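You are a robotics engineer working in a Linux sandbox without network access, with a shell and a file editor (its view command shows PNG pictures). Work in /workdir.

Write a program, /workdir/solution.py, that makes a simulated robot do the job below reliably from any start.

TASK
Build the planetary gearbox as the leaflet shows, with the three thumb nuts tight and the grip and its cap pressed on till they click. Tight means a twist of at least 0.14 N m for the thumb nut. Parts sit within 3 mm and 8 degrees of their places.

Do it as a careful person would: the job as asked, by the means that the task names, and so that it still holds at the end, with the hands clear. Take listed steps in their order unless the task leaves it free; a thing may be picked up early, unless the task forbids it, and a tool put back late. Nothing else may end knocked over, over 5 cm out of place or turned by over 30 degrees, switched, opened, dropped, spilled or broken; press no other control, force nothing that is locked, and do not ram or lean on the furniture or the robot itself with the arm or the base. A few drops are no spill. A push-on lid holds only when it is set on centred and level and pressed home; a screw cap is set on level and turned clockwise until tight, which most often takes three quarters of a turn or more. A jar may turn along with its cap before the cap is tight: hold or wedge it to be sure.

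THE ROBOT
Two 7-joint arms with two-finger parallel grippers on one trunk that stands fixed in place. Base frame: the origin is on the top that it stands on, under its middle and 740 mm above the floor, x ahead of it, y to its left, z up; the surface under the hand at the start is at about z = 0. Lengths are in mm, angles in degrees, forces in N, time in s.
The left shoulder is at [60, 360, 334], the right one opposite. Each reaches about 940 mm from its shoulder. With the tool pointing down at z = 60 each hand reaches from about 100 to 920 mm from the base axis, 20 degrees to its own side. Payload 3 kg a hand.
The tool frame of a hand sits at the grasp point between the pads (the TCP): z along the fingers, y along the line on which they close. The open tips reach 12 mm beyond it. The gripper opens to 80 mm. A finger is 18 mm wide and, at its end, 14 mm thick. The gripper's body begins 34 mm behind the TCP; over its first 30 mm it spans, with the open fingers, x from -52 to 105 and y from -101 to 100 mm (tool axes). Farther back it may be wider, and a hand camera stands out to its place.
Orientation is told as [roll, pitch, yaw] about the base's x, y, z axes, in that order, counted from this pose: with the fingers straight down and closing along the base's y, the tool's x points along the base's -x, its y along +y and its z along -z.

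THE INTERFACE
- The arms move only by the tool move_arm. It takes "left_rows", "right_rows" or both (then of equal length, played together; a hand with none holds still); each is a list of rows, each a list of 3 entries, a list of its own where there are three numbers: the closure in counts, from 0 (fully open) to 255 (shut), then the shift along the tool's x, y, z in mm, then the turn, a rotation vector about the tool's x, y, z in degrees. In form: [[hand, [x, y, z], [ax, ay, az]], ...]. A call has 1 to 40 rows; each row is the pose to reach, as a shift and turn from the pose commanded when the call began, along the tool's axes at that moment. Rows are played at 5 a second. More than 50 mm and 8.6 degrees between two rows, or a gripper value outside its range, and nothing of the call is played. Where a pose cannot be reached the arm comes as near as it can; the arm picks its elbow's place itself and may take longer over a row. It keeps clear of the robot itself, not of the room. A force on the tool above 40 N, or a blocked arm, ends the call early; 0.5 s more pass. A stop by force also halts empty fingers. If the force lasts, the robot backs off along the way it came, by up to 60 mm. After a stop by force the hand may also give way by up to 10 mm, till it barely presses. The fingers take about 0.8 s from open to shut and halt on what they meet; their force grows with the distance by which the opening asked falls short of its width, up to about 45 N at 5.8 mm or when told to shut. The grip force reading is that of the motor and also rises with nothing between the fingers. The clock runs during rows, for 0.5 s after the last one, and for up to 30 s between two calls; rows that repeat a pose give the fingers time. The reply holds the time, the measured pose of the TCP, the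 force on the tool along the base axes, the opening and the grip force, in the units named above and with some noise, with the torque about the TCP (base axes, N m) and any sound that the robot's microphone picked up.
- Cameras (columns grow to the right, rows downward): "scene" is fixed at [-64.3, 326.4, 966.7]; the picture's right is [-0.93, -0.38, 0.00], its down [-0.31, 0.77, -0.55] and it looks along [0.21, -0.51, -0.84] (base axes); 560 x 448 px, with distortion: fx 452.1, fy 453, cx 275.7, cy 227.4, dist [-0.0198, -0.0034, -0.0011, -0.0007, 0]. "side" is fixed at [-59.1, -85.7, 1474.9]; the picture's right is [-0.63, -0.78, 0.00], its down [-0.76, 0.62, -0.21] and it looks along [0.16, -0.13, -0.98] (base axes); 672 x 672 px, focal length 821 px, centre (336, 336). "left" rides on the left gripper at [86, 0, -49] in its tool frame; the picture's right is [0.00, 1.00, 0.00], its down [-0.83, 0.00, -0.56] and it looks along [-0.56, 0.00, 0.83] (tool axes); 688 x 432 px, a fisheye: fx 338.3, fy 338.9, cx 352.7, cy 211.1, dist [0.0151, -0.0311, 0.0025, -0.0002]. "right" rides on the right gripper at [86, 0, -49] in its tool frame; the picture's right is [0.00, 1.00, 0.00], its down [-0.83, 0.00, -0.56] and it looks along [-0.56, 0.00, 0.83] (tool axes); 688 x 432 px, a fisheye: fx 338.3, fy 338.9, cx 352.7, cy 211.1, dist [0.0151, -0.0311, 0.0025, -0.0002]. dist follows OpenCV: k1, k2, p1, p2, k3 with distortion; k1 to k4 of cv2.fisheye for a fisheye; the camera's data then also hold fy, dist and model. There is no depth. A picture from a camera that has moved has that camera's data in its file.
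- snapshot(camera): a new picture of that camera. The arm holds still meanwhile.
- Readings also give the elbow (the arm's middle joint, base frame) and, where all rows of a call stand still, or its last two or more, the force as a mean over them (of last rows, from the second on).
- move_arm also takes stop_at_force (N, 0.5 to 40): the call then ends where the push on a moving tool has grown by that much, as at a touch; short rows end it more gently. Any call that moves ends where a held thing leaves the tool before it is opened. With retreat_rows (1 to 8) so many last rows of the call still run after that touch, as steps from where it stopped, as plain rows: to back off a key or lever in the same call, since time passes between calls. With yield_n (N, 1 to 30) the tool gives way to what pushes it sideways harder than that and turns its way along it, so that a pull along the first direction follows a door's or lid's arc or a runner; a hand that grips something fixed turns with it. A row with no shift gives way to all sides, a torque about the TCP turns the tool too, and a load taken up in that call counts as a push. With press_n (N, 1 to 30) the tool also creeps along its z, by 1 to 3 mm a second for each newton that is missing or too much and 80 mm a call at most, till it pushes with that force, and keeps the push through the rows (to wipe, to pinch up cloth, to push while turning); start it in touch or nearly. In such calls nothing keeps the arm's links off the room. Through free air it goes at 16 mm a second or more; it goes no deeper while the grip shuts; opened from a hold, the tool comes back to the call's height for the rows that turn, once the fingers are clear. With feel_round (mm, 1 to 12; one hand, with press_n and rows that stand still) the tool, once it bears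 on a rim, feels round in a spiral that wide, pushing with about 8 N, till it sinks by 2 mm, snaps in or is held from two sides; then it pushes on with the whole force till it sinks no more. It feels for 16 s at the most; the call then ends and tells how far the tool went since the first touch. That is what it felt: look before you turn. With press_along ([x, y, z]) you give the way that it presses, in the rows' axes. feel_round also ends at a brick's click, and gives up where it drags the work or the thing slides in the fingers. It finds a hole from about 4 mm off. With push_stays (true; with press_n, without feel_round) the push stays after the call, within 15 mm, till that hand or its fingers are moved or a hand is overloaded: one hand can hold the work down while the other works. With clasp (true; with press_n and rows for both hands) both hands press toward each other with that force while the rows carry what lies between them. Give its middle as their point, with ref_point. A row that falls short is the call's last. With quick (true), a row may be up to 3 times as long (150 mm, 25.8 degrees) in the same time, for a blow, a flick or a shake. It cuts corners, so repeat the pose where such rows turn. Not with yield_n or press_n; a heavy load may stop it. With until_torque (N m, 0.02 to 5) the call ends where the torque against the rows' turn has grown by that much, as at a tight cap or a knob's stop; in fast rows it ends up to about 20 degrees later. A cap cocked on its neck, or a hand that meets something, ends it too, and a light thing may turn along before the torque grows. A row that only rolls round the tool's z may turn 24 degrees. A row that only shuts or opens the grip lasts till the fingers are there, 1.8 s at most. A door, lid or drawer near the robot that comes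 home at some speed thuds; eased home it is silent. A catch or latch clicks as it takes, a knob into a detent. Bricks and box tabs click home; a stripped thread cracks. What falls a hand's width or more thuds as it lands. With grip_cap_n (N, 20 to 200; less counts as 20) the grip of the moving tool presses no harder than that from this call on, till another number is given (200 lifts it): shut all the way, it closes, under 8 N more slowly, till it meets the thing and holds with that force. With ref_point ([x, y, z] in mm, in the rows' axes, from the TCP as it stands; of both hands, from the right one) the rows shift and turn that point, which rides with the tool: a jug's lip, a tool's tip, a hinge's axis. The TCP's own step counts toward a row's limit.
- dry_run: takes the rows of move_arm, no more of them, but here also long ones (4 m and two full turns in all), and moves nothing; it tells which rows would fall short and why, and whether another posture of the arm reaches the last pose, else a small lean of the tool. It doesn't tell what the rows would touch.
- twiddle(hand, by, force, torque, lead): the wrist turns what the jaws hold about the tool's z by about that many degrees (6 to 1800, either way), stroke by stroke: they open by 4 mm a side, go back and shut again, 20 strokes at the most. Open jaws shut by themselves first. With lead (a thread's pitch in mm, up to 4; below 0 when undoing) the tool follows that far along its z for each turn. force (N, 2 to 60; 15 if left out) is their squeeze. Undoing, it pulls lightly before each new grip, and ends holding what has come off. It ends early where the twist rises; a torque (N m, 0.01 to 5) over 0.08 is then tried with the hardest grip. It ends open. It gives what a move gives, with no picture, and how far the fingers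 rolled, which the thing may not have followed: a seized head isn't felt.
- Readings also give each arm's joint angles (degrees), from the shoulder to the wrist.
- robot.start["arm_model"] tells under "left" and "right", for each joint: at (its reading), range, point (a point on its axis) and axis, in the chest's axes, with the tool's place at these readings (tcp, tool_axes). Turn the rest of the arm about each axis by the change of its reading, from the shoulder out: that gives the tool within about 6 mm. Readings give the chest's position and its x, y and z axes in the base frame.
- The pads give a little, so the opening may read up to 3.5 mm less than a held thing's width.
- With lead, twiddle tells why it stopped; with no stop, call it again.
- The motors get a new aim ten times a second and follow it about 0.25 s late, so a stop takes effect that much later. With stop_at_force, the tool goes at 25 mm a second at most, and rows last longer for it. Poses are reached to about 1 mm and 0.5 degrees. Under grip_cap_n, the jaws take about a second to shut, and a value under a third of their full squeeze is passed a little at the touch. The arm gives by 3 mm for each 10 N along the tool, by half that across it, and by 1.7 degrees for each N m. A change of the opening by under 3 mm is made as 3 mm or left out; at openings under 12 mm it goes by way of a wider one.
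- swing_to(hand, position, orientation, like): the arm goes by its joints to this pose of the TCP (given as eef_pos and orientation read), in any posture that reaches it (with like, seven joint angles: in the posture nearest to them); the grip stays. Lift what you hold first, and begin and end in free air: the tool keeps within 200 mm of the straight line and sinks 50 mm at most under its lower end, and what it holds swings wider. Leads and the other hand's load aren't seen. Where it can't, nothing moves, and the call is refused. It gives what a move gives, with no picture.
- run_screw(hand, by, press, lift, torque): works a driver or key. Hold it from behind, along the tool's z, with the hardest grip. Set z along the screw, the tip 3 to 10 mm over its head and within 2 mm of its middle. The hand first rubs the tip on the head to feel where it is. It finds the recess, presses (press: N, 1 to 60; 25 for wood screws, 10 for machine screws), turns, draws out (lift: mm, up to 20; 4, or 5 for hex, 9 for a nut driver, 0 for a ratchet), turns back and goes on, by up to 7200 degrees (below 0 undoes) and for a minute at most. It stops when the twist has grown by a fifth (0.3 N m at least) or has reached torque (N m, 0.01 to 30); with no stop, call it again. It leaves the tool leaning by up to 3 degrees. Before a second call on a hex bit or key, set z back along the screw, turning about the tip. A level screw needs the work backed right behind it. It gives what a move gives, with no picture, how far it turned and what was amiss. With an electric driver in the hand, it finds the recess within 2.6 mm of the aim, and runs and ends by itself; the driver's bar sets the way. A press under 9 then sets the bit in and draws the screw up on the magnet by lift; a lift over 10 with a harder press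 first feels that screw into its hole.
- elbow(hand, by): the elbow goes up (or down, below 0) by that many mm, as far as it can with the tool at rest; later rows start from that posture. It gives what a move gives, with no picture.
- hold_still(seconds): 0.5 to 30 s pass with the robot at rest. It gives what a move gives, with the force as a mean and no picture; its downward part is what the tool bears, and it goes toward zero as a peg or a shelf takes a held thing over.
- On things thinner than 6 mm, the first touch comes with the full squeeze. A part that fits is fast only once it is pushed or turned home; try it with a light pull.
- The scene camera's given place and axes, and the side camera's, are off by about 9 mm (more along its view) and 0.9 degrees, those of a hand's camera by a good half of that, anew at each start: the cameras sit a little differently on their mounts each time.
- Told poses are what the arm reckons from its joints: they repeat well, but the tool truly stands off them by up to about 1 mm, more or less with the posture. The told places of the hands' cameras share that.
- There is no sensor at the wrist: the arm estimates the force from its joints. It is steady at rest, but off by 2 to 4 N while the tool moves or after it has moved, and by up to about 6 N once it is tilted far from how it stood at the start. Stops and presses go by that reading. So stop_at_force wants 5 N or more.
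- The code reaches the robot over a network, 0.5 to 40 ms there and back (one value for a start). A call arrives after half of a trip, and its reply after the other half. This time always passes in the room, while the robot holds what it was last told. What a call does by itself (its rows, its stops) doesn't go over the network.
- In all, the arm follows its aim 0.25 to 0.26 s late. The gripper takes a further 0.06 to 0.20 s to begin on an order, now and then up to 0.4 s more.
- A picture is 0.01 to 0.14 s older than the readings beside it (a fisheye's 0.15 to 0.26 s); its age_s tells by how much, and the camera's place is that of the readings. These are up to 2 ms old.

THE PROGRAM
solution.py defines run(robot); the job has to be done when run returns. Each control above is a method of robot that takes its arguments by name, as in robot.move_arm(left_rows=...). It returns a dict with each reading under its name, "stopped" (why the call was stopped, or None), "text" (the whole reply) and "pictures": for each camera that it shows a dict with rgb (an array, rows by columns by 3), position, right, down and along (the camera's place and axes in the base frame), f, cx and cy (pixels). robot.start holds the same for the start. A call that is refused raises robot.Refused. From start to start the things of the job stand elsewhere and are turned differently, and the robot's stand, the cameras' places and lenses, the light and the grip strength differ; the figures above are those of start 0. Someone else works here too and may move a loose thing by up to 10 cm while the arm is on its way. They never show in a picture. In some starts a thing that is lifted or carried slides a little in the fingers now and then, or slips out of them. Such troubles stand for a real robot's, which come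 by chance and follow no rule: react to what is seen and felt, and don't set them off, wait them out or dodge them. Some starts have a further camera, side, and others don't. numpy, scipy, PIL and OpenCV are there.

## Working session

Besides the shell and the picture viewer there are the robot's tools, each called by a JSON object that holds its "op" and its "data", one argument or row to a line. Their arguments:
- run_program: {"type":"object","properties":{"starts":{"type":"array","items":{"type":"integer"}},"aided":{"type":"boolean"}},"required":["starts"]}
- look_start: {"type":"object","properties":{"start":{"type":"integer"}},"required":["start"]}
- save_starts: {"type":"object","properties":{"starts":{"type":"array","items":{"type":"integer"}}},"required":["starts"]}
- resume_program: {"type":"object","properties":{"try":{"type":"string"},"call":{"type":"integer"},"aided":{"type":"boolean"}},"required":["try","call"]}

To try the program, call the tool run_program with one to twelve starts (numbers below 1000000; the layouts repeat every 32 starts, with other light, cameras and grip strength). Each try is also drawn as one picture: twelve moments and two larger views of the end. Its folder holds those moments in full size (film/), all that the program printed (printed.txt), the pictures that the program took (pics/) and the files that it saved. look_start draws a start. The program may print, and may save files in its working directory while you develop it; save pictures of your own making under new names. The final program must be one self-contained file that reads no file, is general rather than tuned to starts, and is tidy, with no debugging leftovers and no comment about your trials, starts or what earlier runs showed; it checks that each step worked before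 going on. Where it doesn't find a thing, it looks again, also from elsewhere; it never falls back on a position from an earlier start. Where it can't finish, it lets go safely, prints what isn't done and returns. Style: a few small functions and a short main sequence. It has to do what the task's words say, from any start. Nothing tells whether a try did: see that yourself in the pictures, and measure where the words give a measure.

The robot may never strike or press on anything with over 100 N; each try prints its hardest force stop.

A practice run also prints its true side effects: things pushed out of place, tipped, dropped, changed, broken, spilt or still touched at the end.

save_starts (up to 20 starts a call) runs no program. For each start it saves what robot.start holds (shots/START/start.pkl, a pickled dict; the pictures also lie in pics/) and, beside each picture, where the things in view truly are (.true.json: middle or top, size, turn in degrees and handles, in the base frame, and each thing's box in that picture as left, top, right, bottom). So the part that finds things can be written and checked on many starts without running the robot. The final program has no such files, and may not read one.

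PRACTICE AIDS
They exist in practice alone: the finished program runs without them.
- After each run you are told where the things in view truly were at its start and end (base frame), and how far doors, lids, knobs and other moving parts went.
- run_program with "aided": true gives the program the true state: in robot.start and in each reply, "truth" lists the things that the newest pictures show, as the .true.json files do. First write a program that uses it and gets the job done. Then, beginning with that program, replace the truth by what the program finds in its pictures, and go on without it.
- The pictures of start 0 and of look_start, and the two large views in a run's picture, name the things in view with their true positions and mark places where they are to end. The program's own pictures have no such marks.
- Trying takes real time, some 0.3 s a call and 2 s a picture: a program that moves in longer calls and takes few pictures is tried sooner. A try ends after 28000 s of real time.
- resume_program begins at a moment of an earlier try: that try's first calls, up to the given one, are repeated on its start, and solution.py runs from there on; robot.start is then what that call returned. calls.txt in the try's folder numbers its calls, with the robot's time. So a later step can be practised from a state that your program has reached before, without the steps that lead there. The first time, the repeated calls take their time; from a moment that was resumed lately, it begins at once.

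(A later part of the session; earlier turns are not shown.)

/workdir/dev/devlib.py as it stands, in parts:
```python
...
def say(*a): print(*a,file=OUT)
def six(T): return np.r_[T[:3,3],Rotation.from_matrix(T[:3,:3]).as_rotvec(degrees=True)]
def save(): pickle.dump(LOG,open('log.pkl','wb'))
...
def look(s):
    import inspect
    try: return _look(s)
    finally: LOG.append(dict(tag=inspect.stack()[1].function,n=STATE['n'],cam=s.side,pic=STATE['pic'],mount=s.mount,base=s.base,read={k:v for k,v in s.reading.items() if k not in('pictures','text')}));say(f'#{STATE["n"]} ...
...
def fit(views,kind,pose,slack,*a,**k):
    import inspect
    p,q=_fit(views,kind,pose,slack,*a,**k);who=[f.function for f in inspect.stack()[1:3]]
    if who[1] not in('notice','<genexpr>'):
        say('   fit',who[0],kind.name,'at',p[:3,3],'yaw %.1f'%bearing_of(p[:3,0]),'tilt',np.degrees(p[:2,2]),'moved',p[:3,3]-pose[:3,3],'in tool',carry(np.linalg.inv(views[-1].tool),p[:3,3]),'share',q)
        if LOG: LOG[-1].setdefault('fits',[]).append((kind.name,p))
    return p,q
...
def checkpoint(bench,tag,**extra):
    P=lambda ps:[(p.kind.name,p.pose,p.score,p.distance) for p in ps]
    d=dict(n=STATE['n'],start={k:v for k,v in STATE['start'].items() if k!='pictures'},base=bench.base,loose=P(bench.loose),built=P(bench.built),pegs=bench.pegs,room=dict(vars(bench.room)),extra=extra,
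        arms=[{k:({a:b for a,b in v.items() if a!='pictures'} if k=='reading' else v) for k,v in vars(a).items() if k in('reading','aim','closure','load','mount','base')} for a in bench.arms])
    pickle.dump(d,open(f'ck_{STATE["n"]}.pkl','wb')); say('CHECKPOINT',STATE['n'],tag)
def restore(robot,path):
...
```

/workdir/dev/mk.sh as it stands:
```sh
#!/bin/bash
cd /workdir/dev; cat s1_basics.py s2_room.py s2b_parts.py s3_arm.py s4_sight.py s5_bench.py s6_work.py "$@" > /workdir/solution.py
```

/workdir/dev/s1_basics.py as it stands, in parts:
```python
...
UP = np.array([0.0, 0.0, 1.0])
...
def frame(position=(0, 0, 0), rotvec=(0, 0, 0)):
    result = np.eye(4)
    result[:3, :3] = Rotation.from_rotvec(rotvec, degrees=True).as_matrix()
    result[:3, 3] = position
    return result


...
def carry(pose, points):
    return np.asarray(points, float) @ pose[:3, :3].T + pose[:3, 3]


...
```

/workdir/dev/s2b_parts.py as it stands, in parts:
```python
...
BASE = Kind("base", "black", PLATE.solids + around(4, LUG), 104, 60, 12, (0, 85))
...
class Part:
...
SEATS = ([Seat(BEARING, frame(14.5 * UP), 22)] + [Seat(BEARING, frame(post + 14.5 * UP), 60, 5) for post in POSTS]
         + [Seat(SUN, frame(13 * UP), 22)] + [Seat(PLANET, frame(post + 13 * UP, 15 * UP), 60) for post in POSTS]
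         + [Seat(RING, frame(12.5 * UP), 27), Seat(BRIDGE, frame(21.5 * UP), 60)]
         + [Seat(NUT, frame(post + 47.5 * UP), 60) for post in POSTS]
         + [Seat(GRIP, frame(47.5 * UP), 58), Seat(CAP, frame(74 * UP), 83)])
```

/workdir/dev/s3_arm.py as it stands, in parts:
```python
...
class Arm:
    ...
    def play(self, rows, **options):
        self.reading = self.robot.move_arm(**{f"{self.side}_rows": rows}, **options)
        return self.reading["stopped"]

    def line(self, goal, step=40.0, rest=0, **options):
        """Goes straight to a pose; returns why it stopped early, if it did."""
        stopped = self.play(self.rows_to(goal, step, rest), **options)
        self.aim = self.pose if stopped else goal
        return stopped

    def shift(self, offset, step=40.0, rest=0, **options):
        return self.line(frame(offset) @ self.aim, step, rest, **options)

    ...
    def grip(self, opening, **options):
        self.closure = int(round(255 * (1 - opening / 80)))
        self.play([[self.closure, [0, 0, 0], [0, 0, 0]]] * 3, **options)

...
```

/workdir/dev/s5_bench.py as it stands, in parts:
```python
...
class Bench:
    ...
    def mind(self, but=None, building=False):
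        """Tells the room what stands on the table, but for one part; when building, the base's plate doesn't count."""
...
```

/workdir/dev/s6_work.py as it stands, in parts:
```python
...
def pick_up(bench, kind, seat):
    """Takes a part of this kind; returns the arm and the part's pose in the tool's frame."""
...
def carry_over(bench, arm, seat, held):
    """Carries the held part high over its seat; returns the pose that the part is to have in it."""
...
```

```bash
cd /workdir; grep -v -e picture -e CHECK runs/012_start23/out.txt | sed -n '/=====/,$p' | grep -v "move_  t" | cut -c1-210
```

```text
===== bearing [ 0.   0.  14.5  0.   0.   0. ]
#94 l move_ stop_at_force=12 t117.5 [231.4, -148.7, 24.4] [0.0, 0.0, -90.1] F [0.5, -1.1, -1.3] Mz 0.19 w 33.8 
   fit pick_up bearing at [ 231.62 -149.31   14.5 ] yaw 0.0 tilt [0. 0.] moved [-0.04 -0.44 -0.5 ] in tool [-0.49  0.22 10.1 ] share [0.99 1.  ]
   fit pick_up bearing at [ 231.48 -149.35   14.5 ] yaw 0.0 tilt [0. 0.] moved [-0.14 -0.04  0.  ] in tool [-0.53  0.09 10.  ] share [1.]
held [  -0.53    0.09   10.   -127.34 -127.12    0.11]
   fit insert bearing at [340.23  -0.48  81.3 ] yaw 29.7 tilt [ 0.05 -0.3 ] moved [ 0.07 -0.15 -0.1 ] in tool [-0.7   0.07 10.11] share [1.]
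   fit insert base at [340.6   -0.35  -0.67] yaw -0.2 tilt [0. 0.] moved [ 0.25 -0.13  0.  ] in tool [-0.62  0.31 92.07] share [0.88]
#106 l move_ stop_at_force=12 t128.6 [339.7, 0.1, 24.7] [0.1, 0.0, -60.5] F [1.0, 0.3, 0.9] Mz 0.01 w 20.6 {'stopped': "stopped in row 5 (left hand): FORCE"}
   underside [-0.3  -0.1  15.36]
   fit leave bearing at [340.35  -0.22  13.3 ] yaw 29.8 tilt [0. 0.] moved [ 0.    0.   -0.54] in tool [-1.12  0.01 78.81] share [1.]
   SEATED [-0.    0.   13.96  0.    0.   30.  ]
===== bearing [42.   0.  14.5  0.   0.   0. ]
#119 l move_ stop_at_force=12 t141.4 [233.7, -184.7, 25.3] [-0.2, 0.1, -89.8] F [-1.3, -2.1, 1.6] Mz 0.24 w 33.6 
   fit pick_up bearing at [ 233.53 -185.41   14.54] yaw 0.0 tilt [0. 0.] moved [-0.15 -0.42 -0.46] in tool [-0.73 -0.24 10.76] share [0.99 0.99]
   fit pick_up bearing at [ 233.82 -185.47   14.54] yaw 0.0 tilt [0. 0.] moved [ 0.29 -0.06  0.  ] in tool [-0.79  0.06 10.76] share [1.]
held [ -0.79   0.06  10.76 127.35 126.91  -0.11]
   fit insert bearing at [382.27  -0.96  81.28] yaw 29.7 tilt [ 0.22 -0.19] moved [0.   0.1  0.04] in tool [-0.71  0.11 10.71] share [1.]
   fit insert base at [340.49  -0.26  -0.67] yaw -0.2 tilt [0. 0.] moved [ 0.14 -0.04  0.  ] in tool [ 20.19 -35.49  92.92] share [0.72]
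#130 l move_ stop_at_force=12 t153.7 [382.2, 0.1, 29.5] [-0.3, 0.2, -60.5] F [1.3, -1.8, 2.4] Mz 0.15 w 20.6 
   underside [42.22 -0.18 19.41]
   fit leave bearing at [382.35  -0.38  13.2 ] yaw 29.8 tilt [0. 0.] moved [ 0.    0.   -0.63] in tool [-1.26  0.37 78.79] share [0.82]
   SEATED [42.    0.   13.87  0.    0.   30.  ]
===== bearing [-21.    36.37  14.5    0.     0.     0.  ]
#143 l move_ stop_at_force=12 t166.4 [236.0, -220.7, 25.4] [0.2, 0.1, -89.9] F [0.8, -0.9, 1.4] Mz 0.21 w 33.6 
   fit pick_up bearing at [ 235.79 -221.02   14.54] yaw 0.0 tilt [0. 0.] moved [-0.13 -0.4  -0.46] in tool [-0.54 -0.15 10.86] share [0.99 1.  ]
   fit pick_up bearing at [ 235.97 -221.05   14.54] yaw 0.0 tilt [0. 0.] moved [ 0.18 -0.03  0.  ] in tool [-0.57  0.03 10.86] share [1.]
held [  -0.57    0.03   10.86 -127.12 -127.34   -0.33]
   fit insert bearing at [319.95  36.01  81.53] yaw 29.8 tilt [-0.27  0.47] moved [ 0.09 -0.09 -0.01] in tool [-0.69  0.06 10.87] share [1.]
   fit insert base at [340.4   -0.04  -0.67] yaw -0.2 tilt [0. 0.] moved [0.05 0.17 0.  ] in tool [-41.86  -0.48  93.21] share [0.84]
#155 l move_ stop_at_force=12 t178.7 [319.2, 36.5, 30.0] [0.2, 0.0, -60.1] F [0.0, -1.3, 1.8] Mz 0.06 w 20.6 
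   underside [-20.95  36.18  19.81]
   fit leave bearing at [319.49  36.24  13.89] yaw 29.8 tilt [0. 0.] moved [0.   0.   0.06] in tool [-0.25  0.03 78.71] share [0.82]
   SEATED [-21.    36.37  14.56   0.     0.    30.  ]
===== bearing [-21.   -36.37  14.5    0.     0.     0.  ]
#168 l move_ stop_at_force=12 t191.7 [238.1, -256.4, 25.1] [0.0, -0.2, -89.9] F [0.4, -0.8, 1.9] Mz 0.17 w 33.6 
   fit pick_up bearing at [ 237.95 -256.68   14.45] yaw 0.0 tilt [0. 0.] moved [ 0.1  -0.45 -0.55] in tool [-0.24 -0.15 10.85] share [1.   0.99]
   fit pick_up bearing at [ 238.17 -256.8    14.45] yaw 0.0 tilt [0. 0.] moved [ 0.21 -0.12  0.  ] in tool [-0.36  0.06 10.85] share [1.]
held [  -0.36    0.06   10.85 -127.07 -127.29    0.22]
   fit insert bearing at [319.56 -36.94  81.43] yaw 29.6 tilt [-0.31  0.35] moved [ 0.09 -0.14 -0.02] in tool [-0.52  0.08 10.87] share [1.]
   fit insert base at [340.73  -0.89  -0.67] yaw -0.2 tilt [0. 0.] moved [ 0.38 -0.67  0.  ] in tool [20.59 36.19 92.96] share [0.94]
#179 l move_ stop_at_force=12 t202.8 [319.6, -36.7, 30.1] [0.1, -0.2, -60.3] F [1.7, -0.7, 2.3] Mz 0.18 w 20.6 
   underside [-20.34 -36.86  19.91]
   fit leave bearing at [319.21 -36.51  14.01] yaw 29.8 tilt [0. 0.] moved [0.   0.   0.17] in tool [ 0.16  0.04 78.09] share [0.87]
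   SEATED [-21.   -36.37  14.67   0.     0.    30.  ]
===== sun gear [ 0.  0. 13.  0.  0.  0.]
#191 l move_ stop_at_force=12 t215.4 [334.3, -269.7, 28.4] [0.0, 0.0, -63.2] F [1.5, -2.5, -0.9] Mz 0.15 w 30.7 
   fit pick_up sun gear at [ 334.04 -269.41   -0.1 ] yaw 26.9 tilt [0. 0.] moved [-0.09 -0.24 -0.1 ] in tool [ 0.37 -0.1  28.7 ] share [0.96 0.89]
   fit pick_up sun gear at [ 334.26 -269.29   -0.1 ] yaw 26.9 tilt [0. 0.] moved [0.22 0.12 0.  ] in tool [ 0.29  0.11 28.7 ] share [0.95]
held [  0.29   0.11  28.7  127.37 127.18   0.  ]
   fit insert sun gear at [340.12  -0.02  82.15] yaw 29.9 tilt [ 0.77 -1.34] moved [-0.25  0.41  0.05] in tool [ 0.77  0.09 28.65] share [0.99]
   fit insert base at [340.5   -0.25  -0.67] yaw -0.2 tilt [0. 0.] moved [ 0.15 -0.03  0.  ] in tool [  0.54   0.31 111.47] share [0.82]
#203 l move_ stop_at_force=12 t226.7 [341.1, -0.9, 42.0] [0.0, -0.1, -60.4] F [-1.1, 1.9, 9.3] Mz 0.15 w 17.0 
   underside [ 0.72 -0.42 13.97]
   fit leave sun gear at [340.35  -0.22  14.43] yaw 30.1 tilt [0. 0.] moved [0.   0.   2.09] in tool [ 0.27  0.1  93.07] share [0.88]
   SEATED [ 0.    0.   15.09  0.    0.   30.28]
===== planet gear [42.  0. 13.  0.  0. 15.]
#215 l move_ stop_at_force=12 t239.2 [458.9, -170.2, 28.2] [-0.2, 0.0, -55.8] F [1.1, -1.9, 0.6] Mz 0.08 w 38.2 
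   fit pick_up planet gear at [ 459.45 -170.65   -0.54] yaw 3.7 tilt [0. 0.] moved [ 0.08 -0.32 -0.54] in tool [-0.83  0.33 28.74] share [1.   0.97]
   fit pick_up planet gear at [ 459.27 -170.73   -0.54] yaw 3.6 tilt [0. 0.] moved [-0.18 -0.07  0.  ] in tool [-0.79  0.14 28.74] share [0.98]
held [ -0.79   0.14  28.74  89.78 155.9   -0.27]
   fit insert planet gear at [381.97  -0.25  81.62] yaw 45.0 tilt [ 0.47 -0.44] moved [-0.49  0.18  0.16] in tool [-0.27  0.19 28.58] share [1.]
   fit insert base at [341.15  -0.27  -0.67] yaw -0.2 tilt [0. 0.] moved [ 0.8  -0.06  0.  ] in tool [ 39.28 -10.61 110.78] share [0.98]
#226 l move_ stop_at_force=12 t251.3 [382.3, -0.9, 41.7] [0.1, -0.1, -15.2] F [1.1, -0.7, 3.0] Mz 0.18 w 25.0 {'stopped': "stopped in row 14 (left hand): FORCE"}
   underside [42.81 -0.55 13.63]
   fit leave planet gear at [382.35  -0.38  12.93] yaw 44.7 tilt [0. 0.] moved [-0.   0.   0.6] in tool [-0.88 -0.17 97.17] share [0.67]
   SEATED [42.    0.   13.6   0.    0.   44.95]
===== planet gear [-21.    36.37  13.     0.     0.    15.  ]
#239 l move_ stop_at_force=12 t263.8 [144.4, -151.2, 27.4] [0.0, 0.2, -85.5] F [1.6, 0.1, 1.4] Mz 0.11 w 37.9 
   fit pick_up planet gear at [ 144.59 -151.35   -0.47] yaw 4.2 tilt [0. 0.] moved [-0.03 -0.6  -0.47] in tool [-0.36  0.17 28.07] share [1. 1.]
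   fit pick_up planet gear at [ 144.53 -151.56   -0.47] yaw 4.1 tilt [0. 0.] moved [-0.06 -0.21  0.  ] in tool [-0.57  0.09 28.07] share [0.98]
held [ -0.57   0.09  28.07 126.78 127.57   0.22]
   fit insert planet gear at [319.1   37.01  81.81] yaw 44.9 tilt [ 0.8  -0.79] moved [-0.66  0.65  0.28] in tool [ 0.36  0.08 27.79] share [0.89]
   fit insert base at [340.18   0.18  -0.67] yaw -0.2 tilt [0. 0.] moved [-0.17  0.39  0.  ] in tool [-41.   -11.14 110.05] share [0.83]
#250 l move_ stop_at_force=12 t275.6 [319.6, 35.8, 40.8] [0.0, 0.3, -44.9] F [1.1, -0.7, 0.8] Mz 0.09 w 24.7 {'stopped': "stopped in row 14 (left hand): FORCE"}
   underside [-20.52  35.7   13.39]
   fit leave planet gear at [319.49  36.24  13.79] yaw 45.4 tilt [0. 0.] moved [-0.    0.    1.46] in tool [-1.39  0.37 95.8 ] share [0.8]
   SEATED [-21.    36.37  14.46   0.     0.    45.6 ]
===== planet gear [-21.   -36.37  13.     0.     0.    15.  ]
#263 l move_ stop_at_force=12 t289.4 [424.8, -339.1, 27.8] [0.1, 0.0, -71.4] F [3.2, -0.1, 0.8] Mz 0.09 w 37.7 
   fit pick_up planet gear at [ 425.06 -339.31   -0.32] yaw 18.5 tilt [0. 0.] moved [ 0.03 -0.39 -0.32] in tool [-0.25  0.04 28.32] share [0.98 1.  ]
   fit pick_up planet gear at [ 425.12 -339.44   -0.32] yaw 18.4 tilt [0. 0.] moved [ 0.06 -0.13  0.  ] in tool [-0.39  0.05 28.32] share [0.98]
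held [  -0.39    0.05   28.32 -127.   -127.46   -0.11]
   fit insert planet gear at [319.17 -36.34  81.61] yaw -15.2 tilt [-0.14 -0.14] moved [-0.07 -0.02 -0.07] in tool [-0.43 -0.02 28.39] share [0.97]
   fit insert base at [340.51  -1.09  -0.67] yaw -0.2 tilt [0. 0.] moved [ 0.16 -0.87  0.  ] in tool [ 39.1   11.32 110.71] share [0.77]
#275 l move_ stop_at_force=12 t303.3 [319.8, -37.2, 41.1] [0.3, 0.0, -104.8] F [-0.5, 2.2, 8.5] Mz 0.22 w 25.0 
   underside [-20.31 -37.49  13.44]
   fit leave planet gear at [319.21 -36.51  14.79] yaw -15.5 tilt [0. 0.] moved [ 0.   -0.    2.45] in tool [ 0.02 -0.21 91.91] share [0.53]
   SEATED [-21.   -36.37  15.45   0.     0.   -15.28]
===== ring gear [ 0.   0.  12.5  0.   0.   0. ]
#290 r move_ stop_at_force=12 t322.5 [222.5, 62.6, 17.7] [0.0, -0.1, 55.7] F [1.3, 0.2, -0.1] Mz -0.03 w 28.6 
   fit pick_up ring gear at [165.69 101.84   0.14] yaw 0.8 tilt [0. 0.] moved [0.08 0.16 0.14] in tool [-0.08 68.93 17.86] share [0.96 0.81]
   fit pick_up ring gear at [166.27 101.67   0.14] yaw 0.7 tilt [0. 0.] moved [ 0.59 -0.17  0.  ] in tool [-0.35 68.44 17.75] share [0.8]
held [  -0.35   68.44   17.75   82.9  -159.62    0.07]
   fit insert ring gear at [339.93   0.12  82.28] yaw -19.9 tilt [0.58 0.4 ] moved [-0.07 -0.39  0.35] in tool [-0.07 68.16 17.4 ] share [0.86]
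   fit insert base at [340.33   0.43   0.12] yaw 0.1 tilt [0. 0.] moved [ 0.11 -0.49  0.  ] in tool [-0.86 68.33 99.56] share [0.68]
#302 r move_ stop_at_force=12 t334.0 [380.0, -54.7, 29.9] [-0.1, 0.0, 35.0] F [2.9, -0.3, 3.8] Mz 0.16 w 16.1 
   underside [ 0.84  0.62 11.92]
   fit leave ring gear at [340.22   0.92  12.48] yaw -20.2 tilt [0. 0.] moved [ 0.    0.   -0.13] in tool [-0.94 68.62 84.5 ] share [0.77]
   SEATED [  0.     0.    12.37   0.     0.   -20.29]
===== bridge [ 0.   0.  21.5  0.   0.   0. ]
#315 r move_ stop_at_force=12 t347.9 [362.0, 335.0, 30.4] [-0.1, 0.0, 55.9] F [1.1, -0.4, 0.1] Mz 0.01 w 25.0 
   fit pick_up bridge at [376.29 355.2    0.2 ] yaw 115.8 tilt [0. 0.] moved [-0.04 -0.11  0.2 ] in tool [-24.82  -0.4   30.3 ] share [1.   0.94]
   fit pick_up bridge at [376.27 355.35   0.2 ] yaw 115.7 tilt [0. 0.] moved [-0.02  0.16 -0.  ] in tool [-24.94  -0.3   30.3 ] share [0.96]
held [-24.94  -0.3   30.3   89.76 155.97  -0.14]
   fit insert bridge at [340.46   0.32  82.25] yaw 120.0 tilt [-0.06  0.29] moved [-0.11 -0.18  0.13] in tool [-24.73  -0.29  30.16] share [0.92]
   fit insert base at [340.24   0.52   0.12] yaw 0.1 tilt [0. 0.] moved [ 0.02 -0.4   0.  ] in tool [-25.07   0.43 112.3 ] share [0.73]
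#327 r move_ stop_at_force=12 t361.5 [327.7, -20.2, 51.0] [-0.1, -0.1, 60.0] F [0.1, 1.0, -0.3] Mz 0.03 w 14.2 {'stopped': "stopped in row 12 (right hand): FORCE"}
   underside [ 0.28  0.35 20.63]
   fit leave bridge at [340.22   0.92  20.84] yaw 120.1 tilt [0. 0.] moved [-0.   -0.   -0.78] in tool [-25.07  -0.31  90.41] share [0.74]
   SEATED [  0.    -0.    20.72   0.     0.   119.94]
```

```bash
cd /workdir; grep -v -e picture runs/012_start2/out.txt | sed -n '/===== sun/,$p' | grep -v -e "move_  t" -e "fit pick_up" | cut -c1-250; grep CHECK runs/012_start23/out.txt | tail -4
```

```text
===== sun gear [ 0.  0. 13.  0.  0.  0.]
CHECKPOINT 185 sun gear
#192 l move_ stop_at_force=12 t212.9 [418.6, 34.4, 27.8] [0.1, 0.0, -28.9] F [-1.5, 0.0, 0.6] Mz 0.01 w 30.6 {'stops so far': '1, the hardest at 40 N'}
held [  -0.37   -0.31   28.87  -46.39 -173.89   -0.15]
   fit insert sun gear at [289.61  50.79  77.95] yaw -27.6 tilt [-0.02  0.04] moved [-0.45  0.84 -3.38] in tool [ 0.58 -0.28 32.25] share [0.86]
   fit insert base at [289.97  50.51  -0.66] yaw -0.3 tilt [0. 0.] moved [0.13 0.19 0.  ] in tool [  0.16  -0.26 110.86] share [0.82]
CHECKPOINT 202 over sun gear
#204 l move_ stop_at_force=12 t223.6 [289.9, 50.5, 46.3] [0.1, -0.1, -60.1] F [-1.4, 0.8, 1.7] Mz 0.0 w 16.9 {'stopped': "stopped in row 5 (left hand): FORCE", 'stops so far': '1, the hardest at 40 N'}
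   underside [ 0.05 -0.32 18.09]
#207 l move_ press_n=10 feel_round=3 t231.4 [289.7, 49.4, 46.2] [0.1, 0.6, -60.0] F [0.5, -1.1, -0.7] Mz 0.13 w 16.9 {'stopped': 'stopped in row 3 (left hand): it sank and bears again, or is held from two sides; the commanded pose is now the measured
      TEXT ['the left tool went since the first touch: [-0.2, -1.2, 0.0]', 'stops so far: 1, the hardest at 40 N', 'stopped in row 3 (left hand): it sank and bears again, or is held from two sides; the commanded pose is now the measured one']
   underside [-0.32 -1.11 17.99]
#208 l move_ stop_at_force=12 t232.4 [290.0, 49.2, 46.1] [0.1, 0.5, -60.0] F [0.0, -0.3, 1.6] Mz 0.1 w 16.9 {'stopped': "stopped in row 2 (left hand): FORCE", 'stops so far': '1, the hardest at 40 N'}
   underside [ 0.01 -1.35 17.89]
   fit leave sun gear at [289.83  50.32  12.77] yaw -26.8 tilt [0. 0.] moved [0.   0.   0.44] in tool [ -0.32   0.88 101.63] share [0.86]
   SEATED [  0.     0.    13.44   0.     0.   -26.53]
===== planet gear [42.  0. 13.  0.  0. 15.]
CHECKPOINT 214 planet gear
#220 l move_ stop_at_force=12 t243.7 [437.9, 191.0, 27.3] [0.1, 0.1, -13.7] F [-0.9, 0.6, -1.8] Mz -0.05 w 38.0 {'stops so far': '1, the hardest at 40 N'}
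held [ -0.95  -0.22  27.99  46.87 173.72   0.19]
   fit insert planet gear at [331.76  50.17  81.55] yaw 14.9 tilt [ 0.74 -0.2 ] moved [-0.11  0.06 -0.06] in tool [-0.82 -0.19 28.04] share [1.]
   fit insert base at [290.31  50.43  -0.66] yaw -0.3 tilt [0. 0.] moved [0.48 0.1  0.  ] in tool [ 38.9  -11.16 110.38] share [0.97]
CHECKPOINT 229 over planet gear
#231 l move_ stop_at_force=12 t255.3 [331.5, 49.7, 40.9] [0.1, 0.2, -15.5] F [-1.4, 1.2, 0.3] Mz -0.03 w 24.8 {'stopped': "stopped in row 14 (left hand): FORCE", 'stops so far': '1, the hardest at 40 N'}
   underside [42.44 -0.78 13.57]
   fit leave planet gear at [331.83  50.09  13.85] yaw 15.1 tilt [0. 0.] moved [0.   0.   1.51] in tool [-1.51 -0.17 96.05] share [0.7]
   SEATED [42.    0.   14.51  0.    0.   15.38]
===== planet gear [-21.    36.37  13.     0.     0.    15.  ]
CHECKPOINT 237 planet gear
#243 l move_ stop_at_force=12 t267.3 [381.1, -236.6, 27.9] [0.0, 0.2, -68.7] F [0.1, -0.2, 1.0] Mz 0.01 w 37.8 {'stops so far': '1, the hardest at 40 N'}
held [ -0.36  -0.2   28.39 127.32 127.04   0.22]
   fit insert planet gear at [268.22  87.51  81.8 ] yaw 44.8 tilt [ 1.09 -1.11] moved [-0.76  0.87  0.4 ] in tool [ 0.79 -0.13 28.  ] share [0.83]
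   fit insert base at [289.37  50.63  -0.66] yaw -0.3 tilt [0. 0.] moved [-0.47  0.31  0.  ] in tool [-40.51 -10.75 110.39] share [0.87]
CHECKPOINT 252 over planet gear
#254 l move_ stop_at_force=12 t280.0 [269.0, 86.8, 41.3] [0.0, 0.2, -45.7] F [-1.2, -0.6, -1.4] Mz 0.01 w 24.8 {'stopped': "stopped in row 14 (left hand): FORCE", 'stops so far': '1, the hardest at 40 N'}
   underside [-20.99  36.03  13.57]
   fit leave planet gear at [269.04  86.81  14.3 ] yaw 44.9 tilt [0. 0.] moved [-0.    0.    1.96] in tool [-0.33 -0.24 96.2 ] share [0.83]
   SEATED [-21.    36.37  14.96   0.     0.    45.17]
===== planet gear [-21.   -36.37  13.     0.     0.    15.  ]
CHECKPOINT 260 planet gear
#267 l move_ stop_at_force=12 t293.0 [271.4, -316.5, 27.7] [-0.1, 0.0, -68.2] F [1.4, 0.5, 0.0] Mz -0.14 w 37.8 {'stops so far': '1, the hardest at 40 N'}
held [ -0.54  -0.11  27.85 127.23 127.23  -0.11]
   fit insert planet gear at [268.88  13.72  80.88] yaw -15.2 tilt [-0.17 -0.26] moved [-0.06 -0.15 -0.17] in tool [-0.69 -0.14 28.02] share [0.99]
   fit insert base at [289.98  49.66  -0.66] yaw -0.3 tilt [0. 0.] moved [ 0.15 -0.66  0.  ] in tool [ 39.65  10.88 109.49] share [0.85]
CHECKPOINT 276 over planet gear
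#278 l move_ stop_at_force=12 t305.6 [269.1, 14.3, 41.2] [0.0, -0.1, -105.1] F [0.3, 2.2, 0.3] Mz 0.0 w 25.0 {'stopped': "stopped in row 14 (left hand): FORCE", 'stops so far': '1, the hardest at 40 N'}
   underside [-20.79 -36.67  14.01]
   fit leave planet gear at [268.63  14.07  13.71] yaw -15.7 tilt [0. 0.] moved [-0.    0.    1.37] in tool [-0.75  0.18 95.99] share [0.69]
   SEATED [-21.   -36.37  14.37   0.     0.   -15.38]
===== ring gear [ 0.   0.  12.5  0.   0.   0. ]
CHECKPOINT 284 ring gear
#292 r move_ stop_at_force=12 t324.7 [311.1, 270.1, 18.0] [0.2, 0.0, 61.8] F [-0.7, 0.4, 0.1] Mz 0.0 w 28.9 {'stops so far': '1, the hardest at 40 N'}
held [ -0.88  68.74  19.18 -83.23 159.55   0.14]
   fit insert ring gear at [289.7   49.06  81.15] yaw -19.9 tilt [0.14 0.22] moved [-0.15 -0.43  0.32] in tool [-0.51 68.48 18.85] share [0.93]
   fit insert base at [289.92  49.54  -0.77] yaw -0.0 tilt [0. 0.] moved [ 0.14 -0.25  0.  ] in tool [ -0.68  68.75 100.77] share [0.8]
CHECKPOINT 302 over ring gear
#304 r move_ stop_at_force=12 t336.3 [328.7, -6.7, 30.1] [0.1, -0.2, 35.1] F [-0.6, 1.0, 4.4] Mz 0.15 w 16.1 {'stops so far': '1, the hardest at 40 N'}
   underside [ 0.15  0.33 11.82]
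   fit leave ring gear at [289.78  49.79  10.9 ] yaw -19.9 tilt [0. 0.] moved [ 0.   -0.   -0.83] in tool [-0.7  68.8  86.52] share [0.73]
   SEATED [ -0.    -0.    11.67   0.     0.   -19.83]
===== bridge [ 0.   0.  21.5  0.   0.   0. ]
CHECKPOINT 310 bridge
#319 r move_ stop_at_force=12 t352.4 [141.4, 76.3, 30.4] [-0.1, 0.1, -133.3] F [0.2, -1.5, 0.0] Mz 0.11 w 25.1 {'stops so far': '1, the hardest at 40 N'}
held [-25.08   0.15  31.2  179.9   -0.02   0.16]
   fit insert bridge at [289.47  49.56  81.01] yaw -120.0 tilt [ 0.1  -0.03] moved [ 0.09 -0.28  0.09] in tool [-24.88  -0.07  31.11] share [0.97]
   fit insert base at [289.61  49.61  -0.77] yaw -0.0 tilt [0. 0.] moved [-0.17 -0.17  0.  ] in tool [-25.28  -0.16 112.88] share [0.77]
CHECKPOINT 329 over bridge
#331 r move_ stop_at_force=12 t366.2 [277.5, 28.5, 51.3] [-0.1, 0.2, 60.2] F [-0.8, -1.4, 6.5] Mz 0.04 w 14.0 {'stops so far': '1, the hardest at 40 N'}
   underside [ 0.05  0.43 20.79]
   fit leave bridge at [289.78  49.79  20.43] yaw -119.9 tilt [0. 0.] moved [ 0.   0.  -0.3] in tool [-25.5    0.21  88.99] share [0.76]
   SEATED [  -0.      0.     21.2    -0.     -0.   -119.91]
CHECKPOINT 337 end
CHECKPOINT 300 over ring gear
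CHECKPOINT 308 bridge
CHECKPOINT 325 over bridge
CHECKPOINT 333 end
```

View /workdir/runs/012_start23/film.png

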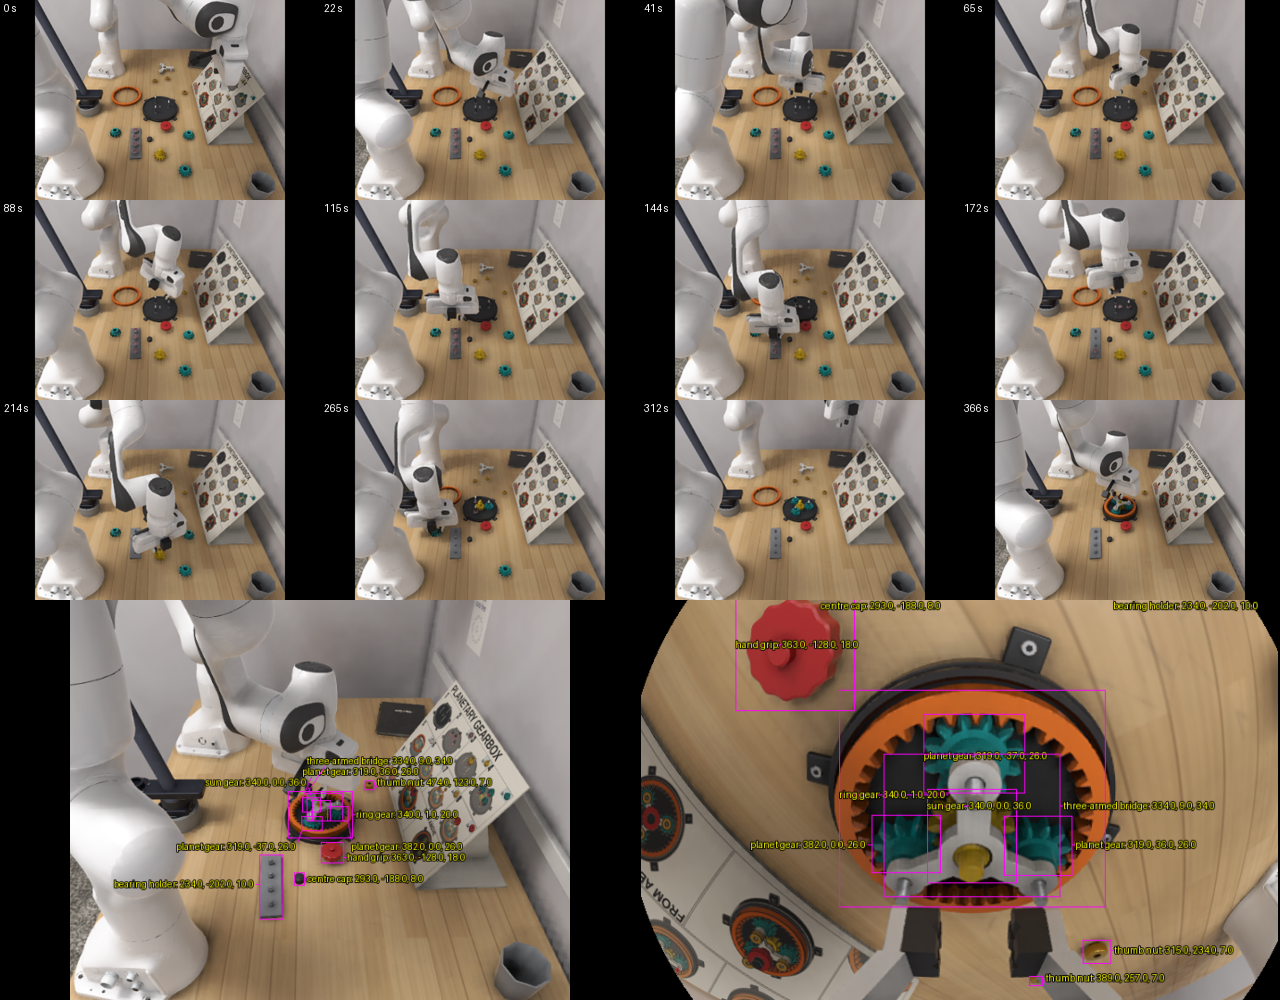

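```bash
cd /workdir; grep -v -e picture -e CHECK runs/012_start2/out.txt | sed -n '/=====/,/===== sun/p' | grep -v -e "move_  t" -e "fit pick_up" -e "insert base"| cut -c1-330
```

```text
===== bearing [ 0.   0.  14.5  0.   0.   0. ]
#94 l move_ stop_at_force=12 t116.6 [198.3, -149.3, 24.8] [0.1, -0.1, -60.1] F [-0.8, 1.2, 2.2] Mz 0.09 w 33.5 
held [  -0.26   -0.23   10.24  -90.07 -155.69   -0.06]
   fit insert bearing at [290.13  50.51  81.35] yaw -0.3 tilt [ 0.3  -0.73] moved [-0.02  0.12 -0.01] in tool [-0.15 -0.19 10.25] share [1.]
#106 l move_ stop_at_force=12 t127.5 [289.7, 50.3, 24.7] [0.2, 0.0, -60.4] F [1.1, 0.6, 0.1] Mz -0.1 w 20.5 {'stopped': 'stopped in row 5 (left hand): the force on the tool passed its limit at 40 N (the readings are from after the stop); the commanded pose is now the measured one', 'stops so far': '1, the hardest at 40 N'}
   underside [-0.17 -0.35 15.12]
   fit leave bearing at [289.83  50.32  13.68] yaw -0.3 tilt [0. 0.] moved [-0.    0.   -0.16] in tool [-0.01 -0.01 78.22] share [1.]
   SEATED [-0.    0.   14.34  0.    0.    0.  ]
===== bearing [42.   0.  14.5  0.   0.   0. ]
#119 l move_ stop_at_force=12 t139.8 [218.3, -178.6, 24.7] [0.2, 0.0, -59.9] F [-1.4, 0.0, 0.4] Mz -0.04 w 33.5 {'stops so far': '1, the hardest at 40 N'}
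held [  -0.65   -0.25   10.53  -89.81 -155.88   -0.27]
   fit insert bearing at [331.77  49.3   80.91] yaw 29.7 tilt [-0.23  0.02] moved [ 0.22 -0.12 -0.16] in tool [-0.9  -0.24 10.68] share [1.]
#130 l move_ stop_at_force=12 t152.1 [331.5, 50.1, 29.2] [0.3, 0.1, -30.2] F [-1.0, 0.3, 1.7] Mz 0.03 w 20.5 {'stops so far': '1, the hardest at 40 N'}
   underside [42.12 -0.47 19.33]
   fit leave bearing at [331.83  50.09  13.29] yaw 29.7 tilt [0. 0.] moved [ 0.    0.   -0.55] in tool [-1.03 -0.48 78.11] share [0.82]
   SEATED [42.    0.   13.95  0.    0.   30.  ]
===== bearing [-21.    36.37  14.5    0.     0.     0.  ]
#143 l move_ stop_at_force=12 t164.7 [177.2, -120.1, 25.0] [-0.1, 0.2, -59.8] F [0.0, 0.0, -0.1] Mz -0.05 w 33.5 {'stops so far': '1, the hardest at 40 N'}
held [ -0.96  -0.21  11.06  89.62 155.85   0.02]
   fit insert bearing at [269.18  87.14  81.73] yaw -0.3 tilt [-0.09  0.15] moved [-0.09  0.15  0.2 ] in tool [-0.79 -0.21 10.86] share [0.99]
#155 l move_ stop_at_force=12 t176.7 [269.0, 87.1, 30.6] [-0.1, 0.1, -60.2] F [-2.1, -2.8, 3.7] Mz 0.05 w 20.5 {'stops so far': '1, the hardest at 40 N'}
   underside [-20.76  35.73  20.2 ]
   fit leave bearing at [269.04  86.81  12.97] yaw -0.3 tilt [0. 0.] moved [-0.    0.   -0.87] in tool [-1.53 -0.11 79.32] share [0.82]
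   SEATED [-21.    36.37  13.63   0.     0.     0.  ]
===== bearing [-21.   -36.37  14.5    0.     0.     0.  ]
#168 l move_ stop_at_force=12 t189.4 [156.7, -89.6, 25.1] [0.1, 0.2, -89.8] F [-0.2, 0.4, 0.5] Mz 0.04 w 33.5 {'stops so far': '1, the hardest at 40 N'}
held [ -0.48  -0.22  10.63 127.01 127.45   0.33]
   fit insert bearing at [269.72  14.97  79.07] yaw 29.6 tilt [ 0.83 -1.05] moved [ 0.92  0.87 -2.29] in tool [-0.2   1.01 12.93] share [0.37]
#179 l move_ stop_at_force=12 t200.1 [268.7, 14.5, 30.1] [-0.1, 0.3, -60.1] F [1.0, 1.0, 0.4] Mz -0.03 w 20.5 {'stops so far': '1, the hardest at 40 N'}
   underside [-20.93 -36.43  20.13]
   fit leave bearing at [268.63  14.07  13.24] yaw 29.7 tilt [0. 0.] moved [ 0.  -0.  -0.6] in tool [-0.94 -0.01 78.76] share [0.85]
   SEATED [-21.   -36.37  13.9    0.     0.    30.  ]
===== sun gear [ 0.  0. 13.  0.  0.  0.]
===== planet gear [42.  0. 13.  0.  0. 15.]
#220 l move_ stop_at_force=12 t243.7 [437.9, 191.0, 27.3] [0.1, 0.1, -13.7] F [-0.9, 0.6, -1.8] Mz -0.05 w 38.0 {'stops so far': '1, the hardest at 40 N'}
held [ -0.95  -0.22  27.99  46.87 173.72   0.19]
   fit insert planet gear at [331.76  50.17  81.55] yaw 14.9 tilt [ 0.74 -0.2 ] moved [-0.11  0.06 -0.06] in tool [-0.82 -0.19 28.04] share [1.]
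#231 l move_ stop_at_force=12 t255.3 [331.5, 49.7, 40.9] [0.1, 0.2, -15.5] F [-1.4, 1.2, 0.3] Mz -0.03 w 24.8 {'stopped': "stopped in row 14 (left hand): FORCE", 'stops so far': '1, the hardest at 40 N'}
   underside [42.44 -0.78 13.57]
   fit leave planet gear at [331.83  50.09  13.85] yaw 15.1 tilt [0. 0.] moved [0.   0.   1.51] in tool [-1.51 -0.17 96.05] share [0.7]
   SEATED [42.    0.   14.51  0.    0.   15.38]
===== planet gear [-21.    36.37  13.     0.     0.    15.  ]
#243 l move_ stop_at_force=12 t267.3 [381.1, -236.6, 27.9] [0.0, 0.2, -68.7] F [0.1, -0.2, 1.0] Mz 0.01 w 37.8 {'stops so far': '1, the hardest at 40 N'}
held [ -0.36  -0.2   28.39 127.32 127.04   0.22]
   fit insert planet gear at [268.22  87.51  81.8 ] yaw 44.8 tilt [ 1.09 -1.11] moved [-0.76  0.87  0.4 ] in tool [ 0.79 -0.13 28.  ] share [0.83]
#254 l move_ stop_at_force=12 t280.0 [269.0, 86.8, 41.3] [0.0, 0.2, -45.7] F [-1.2, -0.6, -1.4] Mz 0.01 w 24.8 {'stopped': "stopped in row 14 (left hand): FORCE", 'stops so far': '1, the hardest at 40 N'}
   underside [-20.99  36.03  13.57]
   fit leave planet gear at [269.04  86.81  14.3 ] yaw 44.9 tilt [0. 0.] moved [-0.    0.    1.96] in tool [-0.33 -0.24 96.2 ] share [0.83]
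   SEATED [-21.    36.37  14.96   0.     0.    45.17]
===== planet gear [-21.   -36.37  13.     0.     0.    15.  ]
#267 l move_ stop_at_force=12 t293.0 [271.4, -316.5, 27.7] [-0.1, 0.0, -68.2] F [1.4, 0.5, 0.0] Mz -0.14 w 37.8 {'stops so far': '1, the hardest at 40 N'}
held [ -0.54  -0.11  27.85 127.23 127.23  -0.11]
   fit insert planet gear at [268.88  13.72  80.88] yaw -15.2 tilt [-0.17 -0.26] moved [-0.06 -0.15 -0.17] in tool [-0.69 -0.14 28.02] share [0.99]
#278 l move_ stop_at_force=12 t305.6 [269.1, 14.3, 41.2] [0.0, -0.1, -105.1] F [0.3, 2.2, 0.3] Mz 0.0 w 25.0 {'stopped': "stopped in row 14 (left hand): FORCE", 'stops so far': '1, the hardest at 40 N'}
   underside [-20.79 -36.67  14.01]
   fit leave planet gear at [268.63  14.07  13.71] yaw -15.7 tilt [0. 0.] moved [-0.    0.    1.37] in tool [-0.75  0.18 95.99] share [0.69]
   SEATED [-21.   -36.37  14.37   0.     0.   -15.38]
===== ring gear [ 0.   0.  12.5  0.   0.   0. ]
#292 r move_ stop_at_force=12 t324.7 [311.1, 270.1, 18.0] [0.2, 0.0, 61.8] F [-0.7, 0.4, 0.1] Mz 0.0 w 28.9 {'stops so far': '1, the hardest at 40 N'}
held [ -0.88  68.74  19.18 -83.23 159.55   0.14]
   fit insert ring gear at [289.7   49.06  81.15] yaw -19.9 tilt [0.14 0.22] moved [-0.15 -0.43  0.32] in tool [-0.51 68.48 18.85] share [0.93]
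#304 r move_ stop_at_force=12 t336.3 [328.7, -6.7, 30.1] [0.1, -0.2, 35.1] F [-0.6, 1.0, 4.4] Mz 0.15 w 16.1 {'stops so far': '1, the hardest at 40 N'}
   underside [ 0.15  0.33 11.82]
   fit leave ring gear at [289.78  49.79  10.9 ] yaw -19.9 tilt [0. 0.] moved [ 0.   -0.   -0.83] in tool [-0.7  68.8  86.52] share [0.73]
   SEATED [ -0.    -0.    11.67   0.     0.   -19.83]
===== bridge [ 0.   0.  21.5  0.   0.   0. ]
#319 r move_ stop_at_force=12 t352.4 [141.4, 76.3, 30.4] [-0.1, 0.1, -133.3] F [0.2, -1.5, 0.0] Mz 0.11 w 25.1 {'stops so far': '1, the hardest at 40 N'}
held [-25.08   0.15  31.2  179.9   -0.02   0.16]
   fit insert bridge at [289.47  49.56  81.01] yaw -120.0 tilt [ 0.1  -0.03] moved [ 0.09 -0.28  0.09] in tool [-24.88  -0.07  31.11] share [0.97]
#331 r move_ stop_at_force=12 t366.2 [277.5, 28.5, 51.3] [-0.1, 0.2, 60.2] F [-0.8, -1.4, 6.5] Mz 0.04 w 14.0 {'stops so far': '1, the hardest at 40 N'}
   underside [ 0.05  0.43 20.79]
   fit leave bridge at [289.78  49.79  20.43] yaw -119.9 tilt [0. 0.] moved [ 0.   0.  -0.3] in tool [-25.5    0.21  88.99] share [0.76]
   SEATED [  -0.      0.     21.2    -0.     -0.   -119.91]
```

```bash
cd /workdir/dev
cat > e9.py <<'E'
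def hover(bench,seat):
    kind=seat.kind
    say('=====',kind.name,six(seat.pose)); checkpoint(bench,kind.name)
    arm,held=pick_up(bench,kind,seat); say('held',six(held))
    pose=carry_over(bench,arm,seat,held)
    v=arm.look(); p,q=fit([v],kind,v.tool@held,[1,1,1,0,3,3*(kind.trials>1)],pivot=v.tool)
    fit([v],BASE,arm.base,[2,2,0,0,0,0])
    checkpoint(bench,'over '+kind.name,held=held,pose=pose,side=arm.side)
    goal=pose@np.linalg.inv(held)
    arm.line(frame((seat.entry+4-pose[2,3])*UP)@goal)
    arm.load=np.zeros((0,4))
    return arm,held,pose,goal
def leave(bench,arm,seat,pose):
    kind=seat.kind
    arm.grip(kind.width+8)
    arm.shift(seat.lift*UP); v2=arm.look()
    p,q=fit([v2],kind,pose,[0,0,5,0,0,5*(kind.trials>1)],(8,4,2)); say('   SEATED',six(np.linalg.inv(arm.base)@p))
    bench.built.append(Part(kind,seat.pose)); bench.mind()
def nut(bench,seat,first,torque):
    arm,held,pose,goal=hover(bench,seat)
    under=lambda:carry(np.linalg.inv(arm.base),(arm.pose@held)[:3,3])
    say('joints',arm.posture)
    if first: arm.play([[255,[0,0,0],[0,0,-15*k]] for k in range(1,7)]); arm.aim=arm.aim@frame(rotvec=-90*UP)
    arm.line(frame((goal[2,3]-arm.aim[2,3])*UP)@arm.aim,1,stop_at_force=6); say('   underside',under()); say('joints',arm.posture)
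    arm.look()
    if first:
        arm.play([[255,[0,0,0],[0,0,15*k]] for k in range(1,13)],press_n=4); arm.aim=arm.pose; say('   underside',under()); say('joints',arm.posture)
        arm.look()
    for k in range(4):
        arm.reading=r=arm.robot.twiddle(hand=arm.side,by=1800,lead=1.25,torque=torque); arm.aim=arm.pose; say('   underside',under()); say('joints',arm.posture)
        arm.look()
        if r['stopped'] or under()[2]<48: break
    leave(bench,arm,seat,pose)
def push(bench,seat):
    arm,held,pose,goal=hover(bench,seat)
    under=lambda:carry(np.linalg.inv(arm.base),(arm.pose@held)[:3,3])
    arm.line(frame(-3*UP)@goal,1,stop_at_force=8); say('   underside',under()); arm.look()
    for n in (10,20,30):
        arm.play([[255,[0,0,0],[0,0,0]]]*8,press_n=n); arm.aim=arm.pose; say('   underside',under())
    arm.shift(-6*UP,1); say('   underside',under())
    arm.look()
    leave(bench,arm,seat,pose)
def run(robot):
    bench,_=restore(robot,'/workdir/runs/012_start23/ck_333.pkl')
    try:
        nut(bench,SEATS[10],True,0.2); nut(bench,SEATS[11],False,0.2); nut(bench,SEATS[12],True,0.3)
        push(bench,SEATS[13]); push(bench,SEATS[14])
        checkpoint(bench,'end')
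    finally: save()
E
./mk.sh devlib.py e9.py
```

```text
(no output)
```

{"op": "resume_program", "data": {
  "try": "012_start23",
  "call": 333
}}

```text
start 23: the program ran to its end; ended at 912 s after 163 calls; force stops 2, the hardest at 43 N; side effects: none; picture: runs/013_start23/film.png
truly, at the start (base frame, mm): skate bearing middle [231.0, -149.0, 19.0], turned -87.0 degrees; skate bearing middle [234.0, -185.0, 19.0], turned -87.0 degrees; skate bearing middle [236.0, -221.0, 19.0], turned -87.0 degrees; skate bearing middle [238.0, -257.0, 19.0], turned -87.0 degrees; sun gear middle [334.0, -269.0, 23.0], turned 57.0 degrees; planet gear middle [425.0, -339.0, 12.0], turned -56.0 degrees; planet gear middle [144.0, -151.0, 12.0], turned -130.0 degrees; planet gear middle [459.0, -170.0, 12.0], turned 49.0 degrees; ring gear middle [166.0, 101.0, 8.0], turned 71.0 degrees; three-armed bridge middle [371.0, 364.0, 13.0], turned 26.0 degrees; thumb nut middle [474.0, 123.0, 7.0], turned -44.0 degrees; thumb nut middle [389.0, 257.0, 7.0], turned -110.0 degrees; thumb nut middle [315.0, 234.0, 7.0], turned 90.0 degrees; hand grip middle [363.0, -128.0, 18.0], turned -161.0 degrees; centre cap middle [293.0, -188.0, 8.0], turned -140.0 degrees; gearbox leaflet middle [624.0, -6.0, 133.0], turned -89.0 degrees
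truly, at the end (base frame, mm): skate bearing middle [340.0, 0.0, 18.0], turned -56.0 degrees; skate bearing middle [382.0, 0.0, 18.0], turned -57.0 degrees; skate bearing middle [319.0, 36.0, 18.0], turned -57.0 degrees; skate bearing middle [319.0, -37.0, 18.0], turned -57.0 degrees; sun gear middle [340.0, 0.0, 36.0], turned 60.0 degrees; planet gear middle [319.0, -37.0, 26.0], turned -91.0 degrees; planet gear middle [319.0, 36.0, 26.0], turned -90.0 degrees; planet gear middle [382.0, 0.0, 26.0], turned 90.0 degrees; ring gear middle [340.0, 1.0, 20.0], turned 50.0 degrees; three-armed bridge middle [335.0, 9.0, 34.0], turned 30.0 degrees; thumb nut middle [382.0, 0.0, 55.0], turned -166.0 degrees; thumb nut middle [319.0, -36.0, 55.0], turned 103.0 degrees; thumb nut middle [319.0, 36.0, 55.0], turned -52.0 degrees; hand grip middle [340.0, 0.0, 65.0], turned -90.0 degrees; centre cap middle [340.0, 0.0, 83.0], turned -140.0 degrees; bearing holder middle [234.0, -202.0, 10.0], turned -87.0 degrees
```

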